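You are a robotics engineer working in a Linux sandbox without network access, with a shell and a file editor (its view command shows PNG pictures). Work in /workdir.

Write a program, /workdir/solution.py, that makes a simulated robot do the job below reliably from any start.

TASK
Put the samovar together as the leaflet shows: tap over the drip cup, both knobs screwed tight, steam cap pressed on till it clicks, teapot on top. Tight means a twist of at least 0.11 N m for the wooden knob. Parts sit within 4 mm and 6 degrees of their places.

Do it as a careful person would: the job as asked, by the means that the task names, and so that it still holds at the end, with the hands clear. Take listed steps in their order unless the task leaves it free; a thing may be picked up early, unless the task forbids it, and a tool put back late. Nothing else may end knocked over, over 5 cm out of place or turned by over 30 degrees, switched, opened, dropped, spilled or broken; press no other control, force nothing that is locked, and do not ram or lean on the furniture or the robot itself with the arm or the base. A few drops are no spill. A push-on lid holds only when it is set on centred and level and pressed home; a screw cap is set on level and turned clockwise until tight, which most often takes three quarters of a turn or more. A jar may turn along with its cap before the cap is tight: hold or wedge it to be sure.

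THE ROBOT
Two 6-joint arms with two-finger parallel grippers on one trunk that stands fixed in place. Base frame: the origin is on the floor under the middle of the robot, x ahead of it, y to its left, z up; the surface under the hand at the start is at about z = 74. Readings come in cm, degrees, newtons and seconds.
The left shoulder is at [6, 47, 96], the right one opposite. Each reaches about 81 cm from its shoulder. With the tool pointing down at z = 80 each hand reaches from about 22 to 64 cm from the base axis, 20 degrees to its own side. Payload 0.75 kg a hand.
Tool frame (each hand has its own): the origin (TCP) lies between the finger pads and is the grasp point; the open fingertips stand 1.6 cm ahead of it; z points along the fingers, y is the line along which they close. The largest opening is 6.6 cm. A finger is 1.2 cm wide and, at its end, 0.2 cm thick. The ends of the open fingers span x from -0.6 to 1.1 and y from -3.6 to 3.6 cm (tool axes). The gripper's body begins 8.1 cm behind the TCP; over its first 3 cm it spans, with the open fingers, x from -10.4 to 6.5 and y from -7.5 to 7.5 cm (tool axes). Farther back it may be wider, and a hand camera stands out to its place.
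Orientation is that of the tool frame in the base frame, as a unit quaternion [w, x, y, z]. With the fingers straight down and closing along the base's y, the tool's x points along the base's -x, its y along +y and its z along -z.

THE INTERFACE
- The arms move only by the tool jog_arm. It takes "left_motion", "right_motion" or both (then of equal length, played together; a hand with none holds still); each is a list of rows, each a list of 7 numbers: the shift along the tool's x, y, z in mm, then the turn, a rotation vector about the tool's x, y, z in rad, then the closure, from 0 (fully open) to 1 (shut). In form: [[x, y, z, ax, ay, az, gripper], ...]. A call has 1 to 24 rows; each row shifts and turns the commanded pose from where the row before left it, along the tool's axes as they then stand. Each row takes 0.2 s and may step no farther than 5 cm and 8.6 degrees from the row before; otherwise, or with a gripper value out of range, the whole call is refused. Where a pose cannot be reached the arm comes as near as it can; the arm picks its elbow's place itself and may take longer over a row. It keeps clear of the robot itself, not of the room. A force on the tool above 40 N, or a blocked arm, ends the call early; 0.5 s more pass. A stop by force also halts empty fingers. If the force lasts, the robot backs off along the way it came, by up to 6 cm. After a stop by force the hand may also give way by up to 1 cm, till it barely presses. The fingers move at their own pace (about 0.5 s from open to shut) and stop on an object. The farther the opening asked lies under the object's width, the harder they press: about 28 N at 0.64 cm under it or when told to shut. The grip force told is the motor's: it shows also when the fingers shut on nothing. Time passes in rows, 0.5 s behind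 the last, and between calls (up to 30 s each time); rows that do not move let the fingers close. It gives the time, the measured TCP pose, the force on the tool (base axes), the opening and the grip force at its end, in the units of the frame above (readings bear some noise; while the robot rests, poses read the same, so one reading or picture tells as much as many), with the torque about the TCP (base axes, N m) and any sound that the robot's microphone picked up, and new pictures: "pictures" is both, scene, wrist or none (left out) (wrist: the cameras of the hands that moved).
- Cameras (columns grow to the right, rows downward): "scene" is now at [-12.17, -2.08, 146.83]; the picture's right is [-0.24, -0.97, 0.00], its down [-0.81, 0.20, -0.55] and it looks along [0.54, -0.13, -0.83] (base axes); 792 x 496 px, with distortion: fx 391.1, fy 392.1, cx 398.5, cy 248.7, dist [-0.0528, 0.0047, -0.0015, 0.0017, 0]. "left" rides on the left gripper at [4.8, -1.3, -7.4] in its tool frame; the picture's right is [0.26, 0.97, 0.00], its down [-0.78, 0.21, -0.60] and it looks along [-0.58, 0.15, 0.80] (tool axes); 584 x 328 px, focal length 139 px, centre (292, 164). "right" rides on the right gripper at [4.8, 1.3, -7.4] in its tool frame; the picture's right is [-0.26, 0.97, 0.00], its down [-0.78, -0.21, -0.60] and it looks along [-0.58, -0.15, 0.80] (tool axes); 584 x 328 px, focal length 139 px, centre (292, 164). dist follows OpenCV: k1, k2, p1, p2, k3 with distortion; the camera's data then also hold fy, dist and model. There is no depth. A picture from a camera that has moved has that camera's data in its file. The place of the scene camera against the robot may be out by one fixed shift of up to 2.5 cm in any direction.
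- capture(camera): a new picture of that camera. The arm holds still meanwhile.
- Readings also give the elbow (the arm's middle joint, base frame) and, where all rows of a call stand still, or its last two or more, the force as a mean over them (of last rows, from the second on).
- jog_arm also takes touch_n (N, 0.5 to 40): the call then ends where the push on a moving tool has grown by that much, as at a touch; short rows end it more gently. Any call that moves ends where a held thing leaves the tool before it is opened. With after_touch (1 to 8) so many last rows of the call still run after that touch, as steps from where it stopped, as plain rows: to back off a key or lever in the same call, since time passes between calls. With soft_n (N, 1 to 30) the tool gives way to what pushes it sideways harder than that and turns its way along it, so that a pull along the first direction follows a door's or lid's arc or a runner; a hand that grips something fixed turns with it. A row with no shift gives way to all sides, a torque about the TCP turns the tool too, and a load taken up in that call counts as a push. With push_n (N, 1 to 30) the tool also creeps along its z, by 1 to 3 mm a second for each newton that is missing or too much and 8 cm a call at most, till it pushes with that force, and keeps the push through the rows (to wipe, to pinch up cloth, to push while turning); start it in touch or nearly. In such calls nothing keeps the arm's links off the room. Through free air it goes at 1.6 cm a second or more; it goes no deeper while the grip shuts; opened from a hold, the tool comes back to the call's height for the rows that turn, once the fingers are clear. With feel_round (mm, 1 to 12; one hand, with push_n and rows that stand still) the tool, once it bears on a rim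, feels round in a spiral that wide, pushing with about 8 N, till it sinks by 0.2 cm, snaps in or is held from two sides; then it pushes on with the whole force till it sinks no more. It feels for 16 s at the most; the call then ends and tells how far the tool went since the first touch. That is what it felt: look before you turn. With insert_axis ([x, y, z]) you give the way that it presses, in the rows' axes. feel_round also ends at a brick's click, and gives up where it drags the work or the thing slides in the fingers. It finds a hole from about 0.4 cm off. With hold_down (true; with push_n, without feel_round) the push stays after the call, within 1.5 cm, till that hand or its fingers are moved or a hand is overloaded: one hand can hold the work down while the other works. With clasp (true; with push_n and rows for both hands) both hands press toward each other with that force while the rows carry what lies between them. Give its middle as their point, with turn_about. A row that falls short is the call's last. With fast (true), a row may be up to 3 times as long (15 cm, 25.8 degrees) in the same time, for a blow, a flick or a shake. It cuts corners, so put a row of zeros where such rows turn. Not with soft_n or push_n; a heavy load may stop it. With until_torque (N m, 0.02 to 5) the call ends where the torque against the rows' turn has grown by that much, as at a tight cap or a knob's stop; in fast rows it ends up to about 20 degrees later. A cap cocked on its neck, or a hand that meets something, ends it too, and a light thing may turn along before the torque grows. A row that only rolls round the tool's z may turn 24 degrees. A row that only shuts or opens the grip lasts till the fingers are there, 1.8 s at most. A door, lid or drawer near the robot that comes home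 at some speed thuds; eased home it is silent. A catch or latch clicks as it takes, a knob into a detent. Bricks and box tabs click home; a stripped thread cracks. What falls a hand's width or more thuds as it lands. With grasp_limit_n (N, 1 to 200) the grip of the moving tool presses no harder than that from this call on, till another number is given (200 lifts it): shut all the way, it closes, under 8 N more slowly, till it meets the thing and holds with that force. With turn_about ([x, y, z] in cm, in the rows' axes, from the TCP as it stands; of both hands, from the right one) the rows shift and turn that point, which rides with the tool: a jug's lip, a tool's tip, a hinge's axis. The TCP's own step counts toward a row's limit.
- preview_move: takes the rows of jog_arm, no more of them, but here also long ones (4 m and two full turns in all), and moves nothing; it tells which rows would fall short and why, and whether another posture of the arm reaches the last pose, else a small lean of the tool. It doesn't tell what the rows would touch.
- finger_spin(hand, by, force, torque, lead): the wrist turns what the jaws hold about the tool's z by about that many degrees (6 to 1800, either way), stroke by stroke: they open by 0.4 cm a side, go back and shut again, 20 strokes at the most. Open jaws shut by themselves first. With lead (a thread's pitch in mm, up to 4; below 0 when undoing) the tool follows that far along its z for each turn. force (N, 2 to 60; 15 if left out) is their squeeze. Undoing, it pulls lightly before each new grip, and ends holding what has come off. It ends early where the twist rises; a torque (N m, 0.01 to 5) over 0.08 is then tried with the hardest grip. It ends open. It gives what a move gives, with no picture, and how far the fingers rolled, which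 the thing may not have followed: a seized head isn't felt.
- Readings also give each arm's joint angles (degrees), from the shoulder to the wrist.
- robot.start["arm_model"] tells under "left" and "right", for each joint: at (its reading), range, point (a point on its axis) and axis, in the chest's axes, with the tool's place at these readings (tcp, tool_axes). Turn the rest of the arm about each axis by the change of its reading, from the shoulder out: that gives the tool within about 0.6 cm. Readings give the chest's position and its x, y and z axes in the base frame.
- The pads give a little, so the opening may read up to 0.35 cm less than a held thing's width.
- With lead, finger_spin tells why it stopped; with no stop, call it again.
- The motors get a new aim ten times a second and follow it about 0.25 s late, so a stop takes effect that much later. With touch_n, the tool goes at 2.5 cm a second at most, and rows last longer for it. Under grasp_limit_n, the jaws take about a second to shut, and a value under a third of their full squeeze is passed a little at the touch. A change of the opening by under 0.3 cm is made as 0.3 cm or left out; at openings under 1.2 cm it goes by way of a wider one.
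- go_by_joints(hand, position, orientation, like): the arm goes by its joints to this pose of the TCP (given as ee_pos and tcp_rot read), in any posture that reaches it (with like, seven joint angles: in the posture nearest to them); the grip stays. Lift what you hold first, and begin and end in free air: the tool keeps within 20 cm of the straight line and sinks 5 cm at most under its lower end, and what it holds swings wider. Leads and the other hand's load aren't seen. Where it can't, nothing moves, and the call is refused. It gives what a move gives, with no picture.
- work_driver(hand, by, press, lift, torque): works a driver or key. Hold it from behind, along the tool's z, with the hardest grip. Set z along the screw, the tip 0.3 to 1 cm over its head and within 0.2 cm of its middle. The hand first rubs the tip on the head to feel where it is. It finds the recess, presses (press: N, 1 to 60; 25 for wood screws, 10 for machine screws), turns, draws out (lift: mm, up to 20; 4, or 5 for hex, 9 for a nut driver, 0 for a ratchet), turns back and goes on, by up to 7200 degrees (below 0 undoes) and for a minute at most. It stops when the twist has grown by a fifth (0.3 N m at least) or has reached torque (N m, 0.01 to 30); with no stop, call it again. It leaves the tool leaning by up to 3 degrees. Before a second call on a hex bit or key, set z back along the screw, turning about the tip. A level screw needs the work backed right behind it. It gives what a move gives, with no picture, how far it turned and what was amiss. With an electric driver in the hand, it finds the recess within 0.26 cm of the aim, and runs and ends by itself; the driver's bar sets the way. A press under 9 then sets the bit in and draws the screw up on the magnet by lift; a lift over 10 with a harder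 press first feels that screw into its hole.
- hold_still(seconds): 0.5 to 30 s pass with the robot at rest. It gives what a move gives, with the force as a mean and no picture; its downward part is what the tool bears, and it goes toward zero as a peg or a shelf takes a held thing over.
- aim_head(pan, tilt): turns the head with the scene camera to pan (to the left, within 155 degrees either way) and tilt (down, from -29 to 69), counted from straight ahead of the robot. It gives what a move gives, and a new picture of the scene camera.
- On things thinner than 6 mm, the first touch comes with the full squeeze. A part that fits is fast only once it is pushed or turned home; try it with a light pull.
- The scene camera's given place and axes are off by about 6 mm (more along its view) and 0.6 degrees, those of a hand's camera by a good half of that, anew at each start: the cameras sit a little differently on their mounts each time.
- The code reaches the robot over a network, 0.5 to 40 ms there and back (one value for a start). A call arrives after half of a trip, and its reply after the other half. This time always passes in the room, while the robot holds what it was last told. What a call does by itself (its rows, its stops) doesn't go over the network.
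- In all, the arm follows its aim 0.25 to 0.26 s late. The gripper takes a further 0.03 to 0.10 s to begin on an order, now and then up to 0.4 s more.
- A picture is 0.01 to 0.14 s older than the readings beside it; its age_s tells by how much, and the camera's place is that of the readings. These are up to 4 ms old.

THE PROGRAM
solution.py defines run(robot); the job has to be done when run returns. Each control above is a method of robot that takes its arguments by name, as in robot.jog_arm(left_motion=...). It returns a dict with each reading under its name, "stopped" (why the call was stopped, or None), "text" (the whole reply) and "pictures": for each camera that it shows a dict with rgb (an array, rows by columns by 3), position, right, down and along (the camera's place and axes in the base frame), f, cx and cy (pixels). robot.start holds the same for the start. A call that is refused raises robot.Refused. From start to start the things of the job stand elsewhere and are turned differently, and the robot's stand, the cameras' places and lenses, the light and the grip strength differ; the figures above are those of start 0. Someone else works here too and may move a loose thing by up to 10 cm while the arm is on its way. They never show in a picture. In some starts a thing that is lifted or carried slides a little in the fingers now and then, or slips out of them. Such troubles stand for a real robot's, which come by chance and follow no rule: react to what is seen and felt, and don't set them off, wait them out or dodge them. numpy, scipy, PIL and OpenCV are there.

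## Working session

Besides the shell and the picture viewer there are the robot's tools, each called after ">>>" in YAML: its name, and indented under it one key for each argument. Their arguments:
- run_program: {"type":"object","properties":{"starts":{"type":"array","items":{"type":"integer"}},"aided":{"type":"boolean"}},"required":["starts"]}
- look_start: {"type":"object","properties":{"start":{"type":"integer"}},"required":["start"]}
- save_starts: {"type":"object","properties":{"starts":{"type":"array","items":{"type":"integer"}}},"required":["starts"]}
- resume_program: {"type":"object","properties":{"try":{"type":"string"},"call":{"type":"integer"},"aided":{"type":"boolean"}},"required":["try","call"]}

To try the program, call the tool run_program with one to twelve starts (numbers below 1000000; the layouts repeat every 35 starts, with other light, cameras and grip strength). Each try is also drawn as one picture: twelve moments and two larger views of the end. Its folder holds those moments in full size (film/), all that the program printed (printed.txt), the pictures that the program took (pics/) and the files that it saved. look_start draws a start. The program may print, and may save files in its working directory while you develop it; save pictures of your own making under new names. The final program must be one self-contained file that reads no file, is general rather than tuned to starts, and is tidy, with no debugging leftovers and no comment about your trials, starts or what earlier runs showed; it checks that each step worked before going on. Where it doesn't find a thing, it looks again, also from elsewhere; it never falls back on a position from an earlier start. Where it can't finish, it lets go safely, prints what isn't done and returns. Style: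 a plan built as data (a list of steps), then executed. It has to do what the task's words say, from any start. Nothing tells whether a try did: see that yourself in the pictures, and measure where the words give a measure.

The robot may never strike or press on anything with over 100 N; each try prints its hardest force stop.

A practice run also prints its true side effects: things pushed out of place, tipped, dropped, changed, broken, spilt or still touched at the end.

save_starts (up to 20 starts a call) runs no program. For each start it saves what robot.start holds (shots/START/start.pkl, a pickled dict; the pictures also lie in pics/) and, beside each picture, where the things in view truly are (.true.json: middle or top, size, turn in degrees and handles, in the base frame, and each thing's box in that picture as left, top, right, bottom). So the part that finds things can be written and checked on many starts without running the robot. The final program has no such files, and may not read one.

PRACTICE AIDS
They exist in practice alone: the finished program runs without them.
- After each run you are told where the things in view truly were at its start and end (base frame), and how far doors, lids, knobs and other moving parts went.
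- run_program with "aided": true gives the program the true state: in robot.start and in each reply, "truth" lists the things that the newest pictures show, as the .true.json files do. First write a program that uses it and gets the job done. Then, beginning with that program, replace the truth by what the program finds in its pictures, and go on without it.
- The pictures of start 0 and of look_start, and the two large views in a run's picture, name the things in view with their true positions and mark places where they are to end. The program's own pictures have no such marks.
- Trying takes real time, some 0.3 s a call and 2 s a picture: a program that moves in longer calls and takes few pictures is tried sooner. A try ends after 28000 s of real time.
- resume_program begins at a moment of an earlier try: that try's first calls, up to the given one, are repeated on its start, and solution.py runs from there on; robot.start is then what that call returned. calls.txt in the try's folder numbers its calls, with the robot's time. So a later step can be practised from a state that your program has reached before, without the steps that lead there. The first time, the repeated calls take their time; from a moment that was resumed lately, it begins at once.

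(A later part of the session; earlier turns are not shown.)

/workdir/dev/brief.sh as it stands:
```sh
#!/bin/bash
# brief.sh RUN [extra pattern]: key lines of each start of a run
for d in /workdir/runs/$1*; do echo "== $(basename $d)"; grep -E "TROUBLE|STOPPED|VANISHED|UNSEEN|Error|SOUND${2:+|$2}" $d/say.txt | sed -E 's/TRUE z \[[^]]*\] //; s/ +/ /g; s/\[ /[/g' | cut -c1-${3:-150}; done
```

```bash
cd /workdir/dev; cat src/90_hands.py; cat e10.py; cat main.py; cat last.py
```

```text
# ---------------------------------------------------------------- handling

POKES = np.array([(0, 0)] * 2 + [turn(Z, angle)[:2, 0] * .27 for angle in (0, 180, 60, 240, 120, 300)]
                 + [turn(Z, angle)[:2, 0] * .48 for angle in range(30, 390, 60)])
ON_TABLE = spread(50, .03, .2, 500)
THREAD = .6  # cm that a knob goes down while it is screwed on
HARDEST_PRESS = 28.  # N
SHUT = .12  # cm of opening under which the fingers are empty


class Worker(Planner):
    """Picks parts up, carries them and sets them down, looking before each touch."""

    def __init__(self, robot):
        super().__init__(robot)
        self.held, self.fastened = None, []

    def check(self, hand, name):
        """Look, and insist that a part is about where it was believed."""
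        before = self.belief.pose(name)
        if not self.look(hand, name):
            raise Trouble(f'the {name} does not show where it was')
        moved = between(before, self.belief.pose(name))
        if norm(moved[:2]) > 2 or norm(moved[3:]) > .2:
            raise Trouble(f'the {name} has moved')

    def grasp(self, name, leg):
        arm, grips, belief = self.arms[leg.hand], leg.grips, self.belief

        def tool(height=0.):
            return raised(belief.pose(name) @ leg.grip, height)

        if self.missing():
            raise Trouble('lost sight of ' + ', '.join(self.missing()))
        arm.set_fingers(grips.opening)
        self.go(leg.hand, belief.readings_for(leg.hand, tool(grips.rise + 1)))
        self.check(leg.hand, name)
        arm.glide(tool(grips.rise - 2))
        self.check(leg.hand, name)
        arm.settle(tool(grips.rise - 2), PAD, across=.13, up=.3)
        arm.glide(tool(.1))
        arm.settle(tool(), PAD, across=.15, tries=6)
        say('  pick', name, leg.hand, 'miss', between(arm.tool, tool()), arm.joints, true_gap(self, name))  #dev
        arm.bear(0)
        width = arm.set_fingers(0)
        say('  width', width)  #dev
        if not max(grips.width - .6, SHUT) < width < grips.width + 1:
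            raise Trouble(f'the fingers missed the {name}')
        belief.hang(name, leg.hand)
        belief.loosen(name, spread(.15, .1, 1.5, 1.5))

    def drag(self, name, leg):
        """Slide a part on the table, bearing some of its weight."""
        self.grasp(name, leg)
        arm, belief = self.arms[leg.hand], self.belief
        arm.bear(min(leg.grips.load, BORNE_IN_SLIDING))
        for share in (0, .8, .5):
            behind = (arm.aim - arm.aims_for(arm.joints)) * [1, 0, 0, 1, 0, 1] * share
            step = between(belief.pose(name), leg.goal)
            count = int(max(norm(step[:2]), 15 * abs(step[5])) / .6) + 2
            poses = slid(belief.pose(name), leg.goal, np.arange(1, count + 1) / count) @ inv(belief.offsets[name])
            for piece in np.array_split(poses, count // 12 + 1):
                arm.send(arm.aims_for(np.array([belief.readings_for(leg.hand, pose) for pose in piece])) + behind)
                say('  drag', between(leg.goal, belief.pose(name)) * [1, 1, 1, 57, 57, 57], self.reply[leg.hand + '_width'], self.reply[leg.hand + '_contact_force'])  #dev
        belief.loosen(name, spread(.4, .2, 1, 6))
        self.let_go(name, leg, None)
        self.look(leg.hand, name)
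        say('  dragged', between(leg.goal, belief.pose(name)) * [1, 1, 1, 57, 57, 57], true_gap(self, name))  #dev

    def lift(self, name, leg):
        arm, belief = self.arms[leg.hand], self.belief
        lifted, self.held = raised(arm.tool, 3), (name, leg)
        belief.loads[leg.hand] = leg.grips.load
        arm.bear(leg.grips.load)
        for _ in range(3):
            if arm.tool[2, 3] < lifted[2, 3] - .7:
                arm.glide(lifted)
        point = apply(belief.pose(name) @ leg.grip, PAD[None])[0]
        belief.gauge(name, leg.hand, point, arm.tool[:3, 1], (arm.tool[:3, 3] - point) @ arm.tool[:3, 1], .04)
        self.watch(leg.hand, name, 0)
        say('  in hand', between(inv(leg.grip), belief.offsets[name]) * [1, 1, 1, 57, 57, 57], true_gap(self, name))  #dev

    def watch(self, hand, name, creep):
        """Look at a held part, which may have crept by about so much in the fingers."""
        self.belief.loosen(name, spread(creep, creep, 10 * creep, 10 * creep))
        if self.look(hand, name) is False:
            say('UNSEEN in hand', name)  #dev

    def lower(self, hand, name, goal, depth):
        """Lower the held part till it is nearly in a seat that is depth deep, trying round about if it lands on the rim."""
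        arm, belief = self.arms[hand], self.belief

        def tool(height, aside=(0, 0)):
            return shift(aside, height) @ goal() @ inv(belief.offsets[name])

        def above():
            return belief.pose(name)[2, 3] - goal()[2, 3]

        def poke(aside, with_look):
            if with_look:
                arm.glide(tool(depth + 1))
                self.watch(hand, name, .03)
            hover = arm.before_dip(tool(depth, aside), .5)
            arm.glide(hover)
            good = arm.settle(hover, belief.offsets[name][:3, 3], across=.07 if depth else .3, up=.2)
            if depth:
                arm.dip(above() - depth + .5)
            say('  poke', aside, good, between(goal(), belief.pose(name)) * [1, 1, 1, 57, 57, 57], true_gap(self, name))  #dev

        if not depth:
            return poke((0, 0), True)
        on_rim = None
        if depth < .5:
            poke(.6 * unit(goal()[:2, 3] - belief.pose(STEPS[name].onto)[:2, 3]), True)
            belief.gauge(name, STEPS[name].onto, belief.pose(name)[:3, 3], Z, depth - above(), .02)
            on_rim = arm.joints
        for count, aside in enumerate(POKES):
            poke(aside, count % 3 == 0)
            sunk = depth - above() if on_rim is None else belief.tool(hand, on_rim)[0][2, 3] - arm.tool[2, 3]
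            say(f'  sunk {sunk:.2f}')  #dev
            if sunk > min(.33, .55 * depth):
                break
        else:
            raise Trouble(f'the {name} does not go in')
        for _ in range(int(2.5 * depth)):
            if above() > .85:
                arm.glide(tool(max(above() - .7, .5), aside), free=False)
        if above() > 1:
            raise Trouble(f'the {name} sticks')

    def screw(self, name, leg):
        pass

    def press(self, name, leg, snaps):
        """Push a cap down, little by little, till a snap is heard."""
        arm = self.arms[leg.hand]
        free, forces = arm.aims_for(arm.joints), []
        while self.snaps == snaps:
            forces.append(arm.send(np.array([arm.lowered(arm.aim, .2)] * 3))[leg.hand + '_mean force'][2])
            say('  press', forces[-1], arm.tool[2, 3])  #dev
            if self.snaps == snaps and (forces[-1] > HARDEST_PRESS or len(forces) > 16):
                arm.send(np.linspace(arm.aim, free, 4))
                raise Trouble(f'the {name} does not click')
        self.fastened.append(name)

    def let_go(self, name, leg, onto):
        arm, belief = self.arms[leg.hand], self.belief
        self.held = None
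        belief.hang(name, onto)
        belief.loosen(name, spread(.2, .15, 2, 1))
        if onto is None:
            belief.pin(name, None, leg.goal, ON_TABLE)
        belief.loads[leg.hand] = 0
        arm.bear(0)
        arm.set_fingers(min(self.reply[leg.hand + '_width'] + 1.1, leg.grips.opening))
        say('  opened', between(belief.pose(name) @ leg.grip, arm.tool) * [1, 1, 1, 57, 57, 57])  #dev
        arm.glide(raised(arm.tool, leg.grips.rise), pace=.5, free=False)

    def deliver(self, name, leg):
        """Take the held part to the leg's end, and leave it there."""
        arm, belief, snaps = self.arms[leg.hand], self.belief, self.snaps
        step = STEPS[name] if leg.final else Step(name, None, None, 0., 'rest')
        place, thread = inv(belief.pose(step.onto)) @ leg.goal, THREAD * (step.finish == 'screw')

        def goal():
            return belief.pose(step.onto) @ raised(place, thread)

        self.go(leg.hand, belief.readings_for(leg.hand, raised(goal() @ inv(belief.offsets[name]), step.depth + 2.5)))
        self.watch(leg.hand, name, .1)
        self.lower(leg.hand, name, goal, step.depth - thread)
        if step.finish == 'screw':
            self.screw(name, leg)
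        elif step.finish == 'press':
            self.press(name, leg, snaps)
        else:
            arm.dip(belief.pose(name)[2, 3] - goal()[2, 3] + (-.35 if step.finish == 'drop' else .25))
        say('  down', between(goal(), belief.pose(name)) * [1, 1, 1, 57, 57, 57])  #dev
        self.let_go(name, leg, step.onto)
        seen = self.look(leg.hand, name)
        say('  placed', name, seen, between(goal(), belief.pose(name)) * [1, 1, 1, 57, 57, 57], true_gap(self, name))  #dev
        if leg.final and PARTS[name].turns == ANY_TURN:
            belief.offsets[name] = belief.offsets[name] @ turn(Z, -heading(belief.offsets[name][:3, 0]))

    def carry(self, name, leg):
        """Take a part along one leg of its way. A wide one will hide its seat, so that is looked at first."""
        say('LEG', name, leg.hand, f'cost {leg.cost:.1f}', leg.final, self.belief.pose(name)[:3, 3].round(), '->', leg.goal[:3, 3].round(), f'yaw {heading(leg.goal[:3, 0]):.0f} lean {lean(leg.goal):.0f} tilt {180 - lean(leg.goal @ leg.grip):.0f}')  #dev
        onto = STEPS[name].onto if leg.final else None
        place = inv(self.belief.pose(onto)) @ leg.goal
        if onto and PARTS[name].shape.radius > 6 and not self.belief.parents[name]:
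            self.go(leg.hand, self.belief.readings_for(leg.hand, raised(leg.goal @ leg.grip, STEPS[name].depth + 1)))
            self.look(leg.hand)
        self.grasp(name, leg)
        self.lift(name, leg)
        self.deliver(name, leg._replace(goal=self.belief.pose(onto) @ place))

    def recover(self):
        """After trouble: get both hands empty and clear of all things."""
        for hand, arm in self.arms.items():
            name, leg = self.held if self.held and self.held[1].hand == hand else (None, None)
            width = self.reply[hand + '_width']
            if name and width < max(leg.grips.width - .6, SHUT):
                self.held = None
            if not (name and self.held):
                for rider in [child for child, parent in self.belief.parents.items() if parent == hand and child in PARTS]:
                    self.belief.hang(rider, None)
                    self.known = [other for other in self.known if other != rider]
                self.belief.loads[hand] = arm.load = 0
                if arm.closure == 1:
                    arm.set_fingers(min(width + 1.5, WIDEST))
            if clearance(*arm_balls(hand, arm.joints, hand_balls(width)), self.things()) < 2 or arm.adrift:
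                arm.glide(raised(arm.tool, 6), free=False)
            if name and self.held:
                self.deliver(name, self.leg_aside(name, leg))
def tyaw(w,name):
    t=true_of(w,name);l=true_of(w,'ring lid');return f"knob z{t['centre'][2]} y{t['yaw']} t{t['tilt']} lid y{l['yaw']} t{l['tilt']}" if t and l else ''
def screw(w,name,leg):
    h=leg.hand;a=w.arms[h];total=0;w.held=None
    def log(tag):
        r=w.reply;say('  '+tag,round(total),f'lag {a.aim[5]-a.joints[5]:.2f}',r[h+'_wrist_torque'][2],r[h+'_contact_force'],r[h+'_width'],r[h+'_grasp_force'],f'z{a.tool[2,3]:.2f}',r.get('heard') or '');return r[h+'_wrist_torque'][2]
    a.bear(-2);hit=False
    lim={'grasp_limit_n':7} if name=='first knob' else {}
    for stroke in range(10):
        a.send(np.array([a.lowered(a.aim,.1)]))
        while a.aim[5]<169 and not hit:
            d=min(170-a.aim[5],340 if name=='first knob' or total<1400 else 15);a.roll(a.aim[5]+d);total+=d
            tq=abs(log('TURN'));hit=tq>(.1 if name=='first knob' else .7) or bool(w.reply.get('heard'))
        w.picture(h);say('   ',tyaw(w,name))
        if hit: break
        a.set_fingers(3.3);a.roll(-170);log('BACK');a.set_fingers(0,**lim);log('SHUT')
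    if name=='first knob':
        a.set_fingers(3.3);a.roll(-170);log('BACK')
        for f in (7,10,14):
            a.set_fingers(0,grasp_limit_n=f);log('SHUT')
            for k in range(4): a.roll(a.aim[5]+15);total+=15;log('MORE')
            w.picture(h);say('   ',tyaw(w,name));a.set_fingers(3.3);log('OPEN')
        a.set_fingers(3.3,grasp_limit_n=200)
    w.belief.loosen('ring lid',spread(.1,.02,.2,3))
    w.belief.enter(name,inv(a.tool)@w.seat(name),spread(.05,.1,.5,.1),h);w.fastened.append(name)
Worker.screw=screw
_run=run
def run(robot):
    try:
        if globals().get('CK'):
            w,part=restore(robot,CK)
            for step in PLAN[list(STEPS).index(part):list(STEPS).index(globals().get('LAST','teapot lid'))+1]:
                if not w.attempt(step): break
            w.withdraw()
        else:
            if globals().get('LAST'): del PLAN[list(STEPS).index(LAST)+1:]
            _run(robot)
    except Exception as e:
        say(traceback.format_exc());print('ERR',repr(e))
    dump()
```

```bash
cd /workdir/dev; cat src/95_job.py src/78_plan.py src/75_grips.py src/70_arm.py
```

```text
# ---------------------------------------------------------------- the job

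TRIES = 6
ELBOW_ROOM = Shape(20, [], [(0, 0, 13, 0, 20)])


class Builder(Worker):
    """Carries out the steps of the plan."""

    def unblock(self, name, plan, keep_clear, depth):
        """Move aside a part that leaves plan no room for this one. False: there is none."""
        other = self.blocker(name, plan) if depth < 2 else None
        if other:
            self.stage(other, keep_clear + [(ELBOW_ROOM, shift(self.belief.pose(name)[:2, 3], TABLE))], depth + 1)
        return bool(other)

    def stage(self, name, keep_clear, depth=0, insist=True):
        """Move a part till it can be taken straight to its seat when its turn comes; returns that last leg."""
        def plan(without=()):
            return self.next_leg(name, without, keep_clear)

        for _ in range(6):
            leg = plan()
            if leg.final or np.isinf(leg.cost) and not insist:
                return leg
            if np.isfinite(leg.cost):
                self.carry(name, leg)
            elif self.lifting_place(name) is not None:
                self.slide(name, self.lifting_place(name), keep_clear, depth)
            elif not self.unblock(name, plan, keep_clear, depth):
                break
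        raise Trouble(f'no way leads the {name} to its seat')

    def stage_all(self, name, path, keep_clear):
        """Clear a part's path, and make sure that it will put no other part out of reach."""
        for other in self.loose():
            pose = self.belief.pose(other)
            if other not in (name, 'foot'):
                in_the_way = gaps_to(name, path, [(PARTS[other].shape, pose)]).min() < 1.2
                self.stage(other, keep_clear, insist=in_the_way or name != 'foot')

    def slide(self, name, goal, keep_clear=(), depth=0):
        def plan(without=()):
            return self.slide_leg(name, goal, without)

        path = slid(self.belief.pose(name), goal, np.linspace(0, 1, 16))
        keep_clear = list(keep_clear) + [(PARTS[name].shape, pose) for pose in path]
        if depth == 0:
            self.stage_all(name, path, keep_clear)
        for _ in range(4):
            leg = plan()
            if np.isfinite(leg.cost):
                say('SLIDE', name, leg.hand, f'cost {leg.cost:.1f}', leg.final, self.belief.pose(name)[:3, 3], f'yaw {heading(self.belief.pose(name)[:3, 0]):.0f} ->', leg.goal[:3, 3], f'yaw {heading(leg.goal[:3, 0]):.0f} tilt {180 - lean(leg.goal @ leg.grip):.0f}')  #dev
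                return self.drag(name, leg)
            if not self.unblock(name, plan, keep_clear, depth):
                break
        raise Trouble(f'no room to take hold of the {name}')

    def set_up(self, name):
        """Slide the foot till it stands where both hands can build on it."""
        for _ in range(7):
            if not self.choose_site():
                return
            self.slide(name, self.site)
        raise Trouble(f'the {name} does not follow')

    def bring(self, name):
        if name == 'urn':
            self.stage_all(name, self.seat(name)[None], [])
        self.carry(name, self.stage(name, []))

    def in_place(self, name, strictness):
        """Whether a part sits on its seat, within this share of what the task allows."""
        step, turns = STEPS[name], PARTS[name].turns
        if self.belief.parents[name] != step.onto or step.finish in ('screw', 'press'):
            return name in self.fastened
        if step.finish == 'centre':
            for hand in HANDS:
                self.park(hand)
            self.look('scene')
        offset = inv(self.seat(name)) @ self.belief.pose(name)
        say('  misfit', name, between(np.eye(4), offset) * [1, 1, 1, 57, 57, 57], true_gap(self, name))  #dev
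        if offset[2, 3] > .45 or lean(offset) > 4.5 or norm(offset[:2, 3]) > 1.2:
            return False
        self.belief.pin(name, step.onto, self.seat(name), spread(50 if step.finish == 'centre' else .15, .05, 1, 500))
        offset = inv(self.seat(name)) @ self.belief.pose(name)
        askew = 0 if turns == ANY_TURN else abs(wrap(heading(offset[:3, 0]) - np.array(turns))).min()
        return askew < 6 * strictness and (step.finish != 'centre' or norm(offset[:2, 3]) < .4 * strictness)

    def put(self, name):
        """Bring a part to its seat, and again while it doesn't sit well."""
        self.done = [other for other in self.done if other != name]
        for strictness in (.6, .6, .75, 1):
            if self.in_place(name, strictness):
                return self.done.append(name)
            self.bring(name)
        raise Trouble(f'the {name} does not sit well')

    def do(self, step):
        if self.missing():
            self.survey()
        if step.finish == 'slide':
            self.set_up(step.part)
            self.done.append(step.part)
            return
        if step.onto == 'ring lid':
            self.put(step.onto)
        self.put(step.part)

    def attempt(self, step):
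        """Carry out a step, mending what goes wrong on the way. False: it can't be done."""
        for tries in range(TRIES):
            try:
                if tries:
                    self.recover()
                checkpoint(self, step)  #dev
                self.do(step)
                return True
            except Trouble as trouble:
                say('TROUBLE', trouble)  #dev
                print(f'{step.part}: {trouble}')
        return False

    def withdraw(self):
        """End with both hands empty and parked."""
        for _ in range(TRIES):
            try:
                self.recover()
                for hand in HANDS:
                    self.park(hand)
                return
            except Trouble as trouble:
                print(f'withdrawing: {trouble}')


def run(robot):
    builder = Builder(robot)
    builder.wake()
    for step in PLAN:
        if not builder.attempt(step):
            break
    builder.withdraw()
    undone = builder.loose()
    print('Not done: ' + ', '.join(undone) if undone else 'The samovar is put together.')
# ---------------------------------------------------------------- the plan
# Each step: a part, what it goes onto, its seat there, how deep it sinks from the first touch
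# to the seat, and how it is left there.

Step = namedtuple('Step', 'part onto seat depth finish')

PLAN = [
    Step('foot', None, (0, 0, 0), 0., 'slide'),
    Step('ash pan', 'foot', (0, 0, 2.2), 4., 'rest'),
    Step('grate', 'foot', (0, 0, 4.4), 1.8, 'rest'),
    Step('urn', 'foot', (0, 0, 5.4), .8, 'rest'),
    Step('tap key', 'urn', (*SOCKET, 4.15), 2.35, 'drop'),
    Step('ring lid', 'urn', (0, 0, 12.4), 5., 'rest'),
    Step('first knob', 'ring lid', (*STUDS[0], 1.), .8, 'screw'),
    Step('second knob', 'ring lid', (*STUDS[1], 1.), .8, 'screw'),
    Step('steam cap', 'ring lid', (*NIPPLE, 1.), .85, 'press'),
    Step('crown', 'ring lid', (0, 0, 3.4), 2., 'rest'),
    Step('teapot', 'crown', (0, 0, 3.19), 1.3, 'centre'),
    Step('teapot lid', 'teapot', (0, 0, 7.3), .6, 'rest'),
]
STEPS = {step.part: step for step in PLAN}
# ---------------------------------------------------------------- grips

Grips = namedtuple('Grips', 'tools width opening rise load')
ANY_TURN, ONE_WAY, UPRIGHT = tuple(range(0, 360, 15)), (0,), shift(0, 0, TABLE)
# turns: those that leave the part as it was; rests: the ways in which it may lie on the table
Part = namedtuple('Part', 'shape tone turns grips rests', defaults=[[UPRIGHT]])


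def grips(shape, places, width, opening, azimuths=ONE_WAY, tilts=(0, 10, 20, 30, 40, 48, 54), load=0., pad=PAD):
    """Tool poses in a part's frame that put the pads on both sides of a place, along its y, and clear the part."""
    tilts = sorted({sign * tilt for tilt in tilts for sign in (1, -1)})
    tools = np.array([turn(Z, azimuth) @ place @ turn(Y, tilt) @ DOWN @ shift(-pad)
                      for place in places for azimuth in azimuths for tilt in tilts])
    balls = hand_balls(opening)
    tools = tools[clearance(apply(tools, balls[:, :3]), balls[:, 3], [(shape, np.eye(4))], False) > .02]
    return Grips(tools, width, opening, shape.height - places[0][2, 3] + 3.5, load)


def across(shape, z, width, opening, **options):
    return grips(shape, [shift(0, 0, z)], width, opening, **options)


def on_wall(shape, radius, z, width, opening, **options):
    return grips(shape, [shift(0, radius, z), shift(0, -radius, z)], width, opening, **options)


KNOB_PART = Part(KNOB, 'brown', ANY_TURN, [
    across(KNOB, 2.3, 2.5, 4.4, tilts=(0, 15, 35, 45, 55, 70, 90, 110, 125, 135, 143), pad=PAD * Z),
    grips(KNOB, [shift(0, 0, 1.8) @ turn(X, side) for side in (90, -90)], 3.6, 5.4, tilts=(0,), pad=.9 * Z)],
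    rests=[UPRIGHT, shift(0, 0, TABLE + 1.26) @ turn(Y, 92)])
PARTS = {
    'leaflet': Part(LEAFLET, 'white', ONE_WAY, []),
    'urn': Part(URN, 'brass', ONE_WAY, [across(URN, 15.8, 4.8, WIDEST, azimuths=ANY_TURN, load=6.8)]),
    'foot': Part(FOOT, 'brass', ONE_WAY, [on_wall(FOOT, 3.9, 5.1, .65, 2.6, azimuths=ANY_TURN, load=3.)]),
    'ring lid': Part(LID, 'brass', ONE_WAY, [across(LID, 2.25, 5.9, WIDEST, azimuths=ANY_TURN, load=2.)]),
    'teapot': Part(TEAPOT, 'white', ONE_WAY, [across(TEAPOT, 7.8, 5.3, WIDEST, azimuths=ANY_TURN, load=1.5)]),
    'crown': Part(CROWN, 'brass', ANY_TURN, [on_wall(CROWN, 4.15, 4.3, .25, 2., load=.8)]),
    'key block': Part(BLOCK, 'wood', (0, 180), []),
    'grate': Part(GRATE, 'black', ANY_TURN, [across(GRATE, 1.7, 1.2, 3., load=.8)]),
    'teapot lid': Part(TEAPOT_LID, 'white', ANY_TURN, [across(TEAPOT_LID, 2.5, 1.56, 3.4)]),
    'ash pan': Part(PAN, 'steel', ANY_TURN, [across(PAN, 1.4, 1.1, 2.4, tilts=(0, 8, 16)), across(PAN, 1.3, 5.2, WIDEST)]),
    'tap key': Part(KEY, 'brass', (0, 180), [across(KEY, 4.6, .54, 2.8)]),
    'first knob': KNOB_PART,
    'second knob': KNOB_PART,
    'steam cap': Part(CAP, 'brass', ANY_TURN, [across(CAP, 1.2, 1.9, 3.8)]),
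}
# ---------------------------------------------------------------- arm

SAG = np.array([0, -.1, -.5, -.1, .17, 0])  # degrees by which each joint rests off its aim
FRICTION = np.array([.15, .23, .3, .2, .15, .2])  # degrees by which it trails its aim
SAG_PER_TORQUE = np.array([0, .19, .29, .5, .3, 0])
FRICTION_PER_TORQUE = np.array([0, .09, .02, 0, 0, 0])
JUMP = np.array([.07, .1, .12, .16, .14, .12])  # scatter of the place where a joint sticks again


class Trouble(Exception):
    """Something went wrong that a new try may mend."""


class Arm:
    """Moves one arm, making up for the sag and the friction of its joints."""

    def __init__(self, hand, call, belief):
        self.hand, self.call, self.belief = hand, call, belief
        self.lags = np.array([SAG - FRICTION, SAG + FRICTION])
        self.closure = self.load = 0.
        self.lose_aim()

    @property
    def joints(self):
        return self.belief.joints[self.hand]

    @property
    def tool(self):
        return self.belief.pose(self.hand)

    def aims_for(self, wanted, ways=0):
        """The aims that bring the joints to these readings from the sides given, or hold them there."""
        strain = torques(self.hand, wanted, self.load)
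        friction = np.diff(self.lags, axis=0)[0] / 2 + FRICTION_PER_TORQUE * abs(strain)
        return wanted - self.lags.mean(0) - SAG_PER_TORQUE * strain + ways * friction

    def lose_aim(self):
        """After a stop or a built-in routine the commanded pose is known only roughly."""
        self.aim, self.adrift = self.joints, True

    def jump(self, joints):
        """Command these joints outright; only for free air."""
        tool = chain(self.hand, joints)[-1]
        self.call('go_by_joints', hand=self.hand, position=tool[:3, 3].tolist(),
                  orientation=np.roll(Rotation.from_matrix(tool[:3, :3]).as_quat(), 1).tolist(),
                  like=np.insert(joints * READING_SIGNS[self.hand], 2, 0).tolist())
        self.aim, self.adrift = joints, False

    def send(self, aims, **options):
        """Play one row for each set of joint aims."""
        aims = np.clip(aims, *END_STOPS)
        tools = chain(self.hand, np.vstack([self.aim, aims]))[-1]
        steps = inv(tools[:-1]) @ tools[1:]
        rows = np.c_[steps[:, :3, 3] * 10, Rotation.from_matrix(steps[:, :3, :3]).as_rotvec(), [self.closure] * len(steps)]
        reply = self.call('jog_arm', **{self.hand + '_motion': rows.tolist()}, **options)
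        self.aim = aims[-1]
        if reply['stopped']:
            self.lose_aim()
            raise Trouble(f"the {self.hand} arm was stopped: {reply['stopped']}")
        return reply

    def follow(self, wanted, moving=None, free=True):
        """Pass through these joint readings, a row each. In free air the lags are learnt from the outcome."""
        steps = np.diff(np.vstack([self.joints, wanted]), axis=0)
        way = abs(steps).sum(0)
        ways = np.sign(steps) * (way > .1 if moving is None else moving)
        aims = self.aims_for(wanted, ways)
        self.send(np.vstack([aims, aims[-1]]))
        if free:
            miss = np.clip(self.joints - wanted[-1], -2, 2) * .7
            self.lags += miss * np.array([ways[-1] > 0, ways[-1] < 0]) + miss * (way > 3) * np.array([ways[-1] < 0, ways[-1] > 0])
            band = np.clip(np.diff(self.lags, axis=0)[0] / 2, .3 * FRICTION, 2 * FRICTION + .3)
            self.lags = np.where(ways[-1] > 0, self.lags[0] + band, self.lags[1] - band) + np.array([-band, band])

    def travel(self, corners):
        """Go through joint corners, easing in and out of each stretch."""
        if self.adrift:
            self.jump(self.aim)
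        for corner in corners:
            tools = chain(self.hand, np.linspace(self.joints, corner, 9))[-1]
            steps = np.array([between(a, b) for a, b in zip(tools, tools[1:])])
            rows = int(12 * max(norm(steps[:, :3], axis=1).max() / 3.6, norm(steps[:, 3:], axis=1).max() / .12)) + 2
            pieces = rows // 24 + 1
            for end in np.linspace(self.joints, corner, pieces + 1)[1:]:
                self.follow(self.joints + np.outer(eased(min(rows // pieces + 1, 23)), end - self.joints))

    def glide(self, tool, pace=.8, free=True):
        """Go straight to a true pose nearby, by about pace cm a row."""
        start, step = self.tool, between(self.tool, tool)
        rows = min(int(max(norm(step[:3]), 15 * norm(step[3:])) / pace) + 1, 23)
        wanted = np.array([self.belief.readings_for(self.hand, nudge(start, step * share)) for share in eased(rows)])
        if abs(np.diff(np.vstack([self.joints, wanted]), axis=0)).max() > 12:
            raise Trouble('a straight move would swing the arm')
        self.follow(wanted, free=free)

    def settle(self, tool, point=(0, 0, 0), across=.08, up=.15, tries=12):
        """Inch on till a point of the tool's frame lies where this pose puts it, stirring few joints each time."""
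        weights = 1 / np.r_[across, across, up, np.radians([.7] * 3)]
        for _ in range(tries):
            miss = between(self.tool @ shift(point), tool @ shift(point)) * weights
            if max(norm(miss[:2]), abs(miss[2]), norm(miss[3:])) < 1:
                return True
            slopes = self.belief.slopes(self.hand, (self.tool @ shift(point))[:3, 3])
            slopes = slopes[:, self.belief.slots[self.hand]][:, LASTING] * weights[:, None]
            choices = []
            for moving in np.array(list(itertools.product((0, 1), repeat=6))[1:]):
                used = slopes * moving
                change = np.linalg.solve(used.T @ used + .3 * np.eye(6), used.T @ miss)
                choices.append((norm(used @ change - miss) ** 2 + .5 * norm(used * JUMP) ** 2, change, moving))
            _, change, moving = min(choices, key=lambda choice: choice[0])
            before = self.joints  #dev
            self.follow(self.joints[None] + change, moving)
            say('      inch', miss / weights * [1, 1, 1, 57, 57, 57], 'want', change, 'got', self.joints - before)  #dev
        return False

    def before_dip(self, tool, height):
        """The pose about so high over this one from which a dip leads to it."""
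        slopes = jacobian(chain(self.hand, solve(self.hand, tool)))[:, 1]
        return nudge(tool, slopes * height / slopes[2])

    def dip(self, drop, resistance=6.):
        """Sink by the shoulder alone, which strays least. False: the hand met resistance (N) before that."""
        start, aim = self.tool[2, 3], self.aims_for(self.joints, np.eye(6)[1])
        asked, forces, behind = 0., [], []
        while start - self.tool[2, 3] < drop:
            asked += .2
            forces.append(self.send(np.array([self.lowered(aim, asked)] * 3))[self.hand + '_mean force'][2])
            behind.append(asked - start + self.tool[2, 3])
            say(f'      dip {asked:.1f} {start - self.tool[2, 3]:.2f} F {forces[-1]}')  #dev
            if len(forces) > 2 and forces[-1] - np.median(forces[:-2]) > resistance and behind[-1] > behind[-3] + .2 or behind[-1] > 1.6:
                return False
        return True

    def lowered(self, aim, drop):
        """These aims with the shoulder's changed so that the tool sinks by drop."""
        return aim - np.eye(6)[1] * drop / jacobian(chain(self.hand, self.joints))[2, 1]

    def roll(self, angle):
        """Turn the last joint alone."""
        rows = int(abs(angle - self.aim[5]) / 23) + 1
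        return self.send(np.linspace(self.aim, np.r_[self.aim[:5], angle], rows + 1)[1:])

    def bear(self, load, joints=None):
        """Change smoothly to bearing this load, where the arm is or at the given readings."""
        self.load = load
        aim = self.aims_for(self.joints if joints is None else joints)
        rows = min(int(norm((aim - self.aim) * JOINT_SWEEP) / .7) + 1, 22)
        self.send(np.vstack([np.linspace(self.aim, aim, rows + 1)[1:], aim, aim]))

    def set_fingers(self, opening, **options):
        """Open or shut the fingers; returns the opening that they reach."""
        self.closure = float(np.clip(1 - opening / WIDEST, 0, 1))
        return self.send(np.array([self.aim] * 3), **options)[self.hand + '_width']


def eased(count):
    shares = np.arange(1, count + 1) / count
    return shares * shares * (3 - 2 * shares)
```

```bash
cd /workdir/dev; ./brief.sh 024 "TURN|BACK|SHUT|MORE|OPEN|knob z" 170 | head -150
```

```text
== 024_start70
[275] STOPPED jog_arm stopped in row 5 (left hand): the held thing left the tool; the commanded pose is now the measured one
[275] TROUBLE the left arm was stopped: stopped in row 5 (left hand): the held thing left the tool; the commanded pose is now the measured one
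[425] UNSEEN in hand first knob
[442] UNSEEN in hand first knob
[453] TURN 39 lag 0.95 0.02 [0.7, 2.3, 2.4] 2.32 32.5 z96.50 
[454] knob z95.2 y69.0 t0 lid y-91.0 t0
[456] BACK 39 lag -0.02 0.02 [0.7, 0.6, -0.3] 3.31 0.2 z96.42 
[457] SHUT 39 lag 0.49 0.0 [0.1, 1.6, -1.2] 2.39 7.9 z96.42 
[459] TURN 379 lag 0.83 -0.01 [-1.0, 0.0, -0.3] 2.39 8.1 z96.43 
[460] knob z95.2 y91.0 t0 lid y-92.0 t0
[462] BACK 379 lag 0.08 -0.03 [0.5, -1.3, -0.7] 3.29 0.0 z96.53 
[463] SHUT 379 lag 0.20 0.05 [0.0, 0.9, 0.2] 2.39 8.4 z96.52 
[465] TURN 719 lag 1.05 0.01 [-0.8, 0.5, 0.3] 2.39 8.0 z96.48 
[466] knob z95.0 y113.0 t0 lid y-92.0 t0
[468] BACK 719 lag 0.09 0.0 [0.8, 1.6, 1.4] 3.29 0.0 z96.44 
[469] SHUT 719 lag 0.50 0.01 [-0.6, -1.3, 2.7] 2.39 8.5 z96.43 
[471] TURN 1059 lag 0.97 0.03 [0.1, 0.6, 0.3] 2.38 8.4 z96.45 
[472] knob z95.0 y134.0 t0 lid y-92.0 t0
[474] BACK 1059 lag -0.03 -0.03 [0.0, 1.0, 1.5] 3.28 0.1 z96.45 
[475] SHUT 1059 lag 0.59 -0.01 [1.3, 1.0, 0.6] 2.39 7.0 z96.31 
[477] TURN 1399 lag 0.91 0.02 [0.0, 1.4, 0.2] 2.39 7.6 z96.28 
[478] knob z94.9 y155.0 t0 lid y-93.0 t0
[480] BACK 1399 lag 0.16 -0.05 [-1.5, -1.6, -0.9] 3.29 0.0 z96.27 
[481] SHUT 1399 lag 0.36 -0.02 [-1.6, -1.5, 0.0] 2.39 7.3 z96.27 
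[483] TURN 1739 lag 0.98 0.07 [-0.2, -0.2, -0.1] 2.39 7.8 z96.25 
[484] knob z94.8 y177.0 t0 lid y-92.0 t0
[486] BACK 1739 lag -0.20 0.0 [-2.6, -3.4, -0.3] 3.29 0.1 z96.24 
[487] SHUT 1739 lag 0.52 -0.02 [-1.0, -1.3, 0.0] 2.38 8.3 z96.24 
[489] TURN 2079 lag 1.07 0.02 [-2.0, -0.4, -0.4] 2.38 7.9 z96.23 
[490] knob z94.7 y-161.0 t0 lid y-92.0 t0
[492] BACK 2079 lag -0.00 0.05 [0.0, 0.0, -0.2] 3.28 0.0 z96.18 
[493] SHUT 2079 lag 0.50 0.01 [0.9, 1.1, 2.4] 2.39 6.6 z96.13 
[495] STOPPED jog_arm stopped in row 13 (right hand): the held thing left the tool; the commanded pose is now the measured one
[495] TROUBLE the right arm was stopped: stopped in row 13 (right hand): the held thing left the tool; the commanded pose is now the measured one
[537] TROUBLE not found: first knob
[576] TROUBLE not found: first knob
[615] TROUBLE not found: first knob
[654] TROUBLE not found: first knob
[693] TROUBLE not found: first knob
== 024_start72
[315] UNSEEN in hand tap key
[348] STOPPED jog_arm stopped in row 5 (right hand): the held thing left the tool; the commanded pose is now the measured one
[348] TROUBLE the right arm was stopped: stopped in row 5 (right hand): the held thing left the tool; the commanded pose is now the measured one
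[418] UNSEEN in hand first knob
[420] UNSEEN in hand first knob
[431] UNSEEN in hand first knob
[445] TURN 241 lag 0.54 -0.02 [-0.2, -0.6, 1.0] 2.33 33.3 z96.49 
[446] knob z95.3 y-136.0 t1 lid y-88.0 t1
[448] BACK 241 lag -0.63 -0.03 [-2.1, -3.2, -2.1] 3.32 0.0 z96.35 
[449] SHUT 241 lag -0.03 -0.02 [-0.4, 0.6, 0.4] 2.39 8.0 z96.36 
[451] TURN 581 lag 0.49 0.05 [-3.4, -4.2, 0.2] 2.39 7.1 z96.49 
[452] knob z95.2 y-114.0 t1 lid y-89.0 t1
[454] BACK 581 lag -0.33 0.04 [-0.2, -0.6, 0.4] 3.29 0.1 z96.46 
[455] SHUT 581 lag -0.24 0.05 [0.4, 2.0, -0.5] 2.39 7.8 z96.47 
[457] TURN 921 lag 0.67 0.05 [-2.3, -1.5, 0.6] 2.39 7.9 z96.42 
[458] knob z95.0 y-92.0 t0 lid y-89.0 t0
[460] BACK 921 lag -0.23 -0.02 [0.3, 0.8, 0.9] 3.29 0.1 z96.48 
[461] SHUT 921 lag -0.04 0.01 [0.7, 0.7, 0.2] 2.39 7.4 z96.40 
[463] TURN 1261 lag 0.68 0.04 [-0.1, 0.1, -0.6] 2.39 8.4 z96.37 
[464] knob z94.9 y-71.0 t0 lid y-89.0 t0
[466] BACK 1261 lag -0.50 -0.01 [-1.1, -1.5, 0.7] 3.29 0.0 z96.31 
[467] SHUT 1261 lag -0.15 0.0 [0.2, 1.2, 1.5] 2.39 6.5 z96.29 
[469] TURN 1601 lag 0.55 0.01 [-1.5, -0.7, 1.1] 2.39 6.8 z96.27 
[470] knob z94.8 y-49.0 t0 lid y-89.0 t0
[472] BACK 1601 lag -0.53 0.0 [1.3, 1.7, 0.7] 3.29 0.1 z96.23 
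[473] SHUT 1601 lag -0.12 0.03 [0.9, 0.2, 0.4] 2.39 6.8 z96.21 
[475] TURN 1941 lag 0.60 0.0 [0.8, 0.1, 0.1] 2.39 6.4 z96.14 
[476] knob z94.7 y-27.0 t0 lid y-89.0 t0
[478] BACK 1941 lag -0.42 0.01 [-0.1, 0.3, 0.7] 3.29 0.1 z96.01 
[479] SHUT 1941 lag -0.22 -0.01 [-1.5, -1.5, 0.1] 2.39 7.5 z96.01 
[481] TURN 2281 lag 0.61 0.08 [-4.6, -4.9, -0.5] 2.42 5.1 z95.99 
[482] knob z94.6 y108.0 t0 lid y-90.0 t0
[484] BACK 2281 lag -0.24 -0.03 [0.3, 0.4, -0.2] 3.32 0.0 z96.01 
[485] SHUT 2281 lag -0.15 0.03 [-0.5, 1.4, -0.4] 2.39 7.2 z95.93 
[487] STOPPED jog_arm stopped in row 5 (right hand): the held thing left the tool; the commanded pose is now the measured one
[487] TROUBLE the right arm was stopped: stopped in row 5 (right hand): the held thing left the tool; the commanded pose is now the measured one
[529] TROUBLE not found: first knob
[568] TROUBLE not found: first knob
[607] TROUBLE not found: first knob
[646] TROUBLE not found: first knob
[685] TROUBLE not found: first knob
== 024_start74
[340] UNSEEN in hand urn
[367] UNSEEN in hand tap key
[373] UNSEEN in hand tap key
[463] UNSEEN in hand first knob
[483] TURN 28 lag 0.74 0.04 [-0.9, 0.0, -1.0] 2.32 32.6 z96.52 
[484] knob z95.2 y-55.0 t0 lid y-49.0 t0
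[486] BACK 28 lag -0.24 -0.01 [0.4, -2.7, 0.3] 3.34 0.1 z96.44 
[487] SHUT 28 lag -0.11 0.04 [-2.3, 2.6, -0.7] 2.39 8.5 z96.53 
[489] TURN 368 lag 0.74 0.01 [0.7, -0.9, -0.3] 2.39 8.8 z96.42 
[490] knob z95.1 y-34.0 t0 lid y-49.0 t0
[492] BACK 368 lag -0.30 0.02 [-0.7, 1.3, 1.0] 3.31 0.1 z96.39 
[493] SHUT 368 lag 0.12 0.01 [-1.0, 2.3, -0.3] 2.39 7.9 z96.40 
[495] TURN 708 lag 0.92 0.01 [-3.7, 3.9, -0.3] 2.39 8.2 z96.50 
[496] knob z95.2 y-13.0 t1 lid y-50.0 t1
[498] BACK 708 lag -0.30 -0.01 [-0.4, 0.2, 0.1] 3.31 0.0 z96.32 
[499] SHUT 708 lag 0.11 -0.01 [-1.1, 3.3, 0.1] 2.39 8.1 z96.33 
[501] TURN 1048 lag 0.62 0.02 [0.1, -0.9, 0.2] 2.39 7.9 z96.32 
[502] knob z95.0 y8.0 t0 lid y-49.0 t0
[504] BACK 1048 lag -0.01 0.01 [0.7, -0.8, 0.9] 3.31 0.0 z96.32 
[505] SHUT 1048 lag 0.23 -0.01 [-1.6, 3.7, 0.4] 2.39 7.7 z96.37 
[507] TURN 1388 lag 0.61 0.02 [-2.3, 2.4, -0.4] 2.39 7.6 z96.27 
[508] knob z94.9 y31.0 t0 lid y-50.0 t0
[510] BACK 1388 lag -0.29 0.02 [2.2, -1.5, 0.3] 3.31 0.1 z96.05 
[511] SHUT 1388 lag -0.00 -0.01 [0.9, -1.2, -0.2] 2.39 8.7 z96.05 
[513] TURN 1728 lag 0.59 0.04 [-1.2, 0.6, -0.2] 2.39 7.9 z96.05 
[514] knob z94.8 y53.0 t0 lid y-49.0 t0
[516] BACK 1728 lag -0.20 0.0 [-0.2, 1.4, -0.2] 3.31 0.1 z96.16 
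[517] SHUT 1728 lag 0.11 0.0 [-2.5, 3.3, 0.6] 2.43 4.1 z96.25 
[519] TURN 2068 lag 0.80 0.02 [-3.1, 3.8, -0.1] 2.39 6.6 z96.06 
[520] knob z94.7 y76.0 t0 lid y-50.0 t0
[522] BACK 2068 lag -0.27 0.01 [-0.8, 0.9, -0.3] 3.31 0.1 z96.12 
[523] SHUT 2068 lag 0.14 0.04 [-0.9, 0.8, 0.8] 2.39 8.7 z96.22 
[525] STOPPED jog_arm stopped in row 15 (left hand): the held thing left the tool; the commanded pose is now the measured one
[525] TROUBLE the left arm was stopped: stopped in row 15 (left hand): the held thing left the tool; the commanded pose is now the measured one
[564] TROUBLE not found: first knob
[600] TROUBLE not found: first knob
[636] TROUBLE not found: first knob
[672] TROUBLE not found: first knob
[708] TROUBLE not found: first knob
== 024_start75
[194] VANISHED tap key
[300] TROUBLE the urn has moved
[429] TROUBLE the fingers missed the tap key
[440] TROUBLE the fingers missed the tap key
[445] TROUBLE the tap key has moved
[448] TROUBLE the tap key has moved
[457] TROUBLE the fingers missed the tap key
[470] TROUBLE the fingers missed the tap key
```

```bash
cd /workdir; ls runs/ | tail -12; ls runs/024_start72 | head -30; cat runs/024_start72/printed.txt | head -20; sed -n 478,490p runs/024_start72/calls.txt | cut -c1-250
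```

```text
022_start59
022_start64
022_start66
022_start67
023_start70
023_start73
023_start77
023_start86
024_start70
024_start72
024_start74
024_start75
calls.txt
ck172.pkl
ck213.pkl
ck251.pkl
ck297.pkl
ck3.pkl
ck331.pkl
ck350.pkl
ck402.pkl
ck489.pkl
ck529.pkl
ck568.pkl
ck607.pkl
ck646.pkl
film
film.png
log.pkl
pics
printed.txt
say.txt
solution.py
ring lid: the right arm was stopped: stopped in row 5 (right hand): the held thing left the tool; the commanded pose is now the measured one
first knob: the right arm was stopped: stopped in row 5 (right hand): the held thing left the tool; the commanded pose is now the measured one
first knob: not found: first knob
first knob: not found: first knob
first knob: not found: first knob
first knob: not found: first knob
first knob: not found: first knob
Not done: first knob, second knob, steam cap, crown, teapot, teapot lid
478 823.5 s jog_arm
479 825.3 s jog_arm
480 826.1 s jog_arm
481 829.7 s jog_arm
482 829.7 s capture
483 831.6 s jog_arm
484 835.1 s jog_arm
485 836.9 s jog_arm
486 837.6 s jog_arm
487 839.3 s jog_arm
488 840.7 s jog_arm
489 843.2 s jog_arm
490 844.0 s go_by_joints
```

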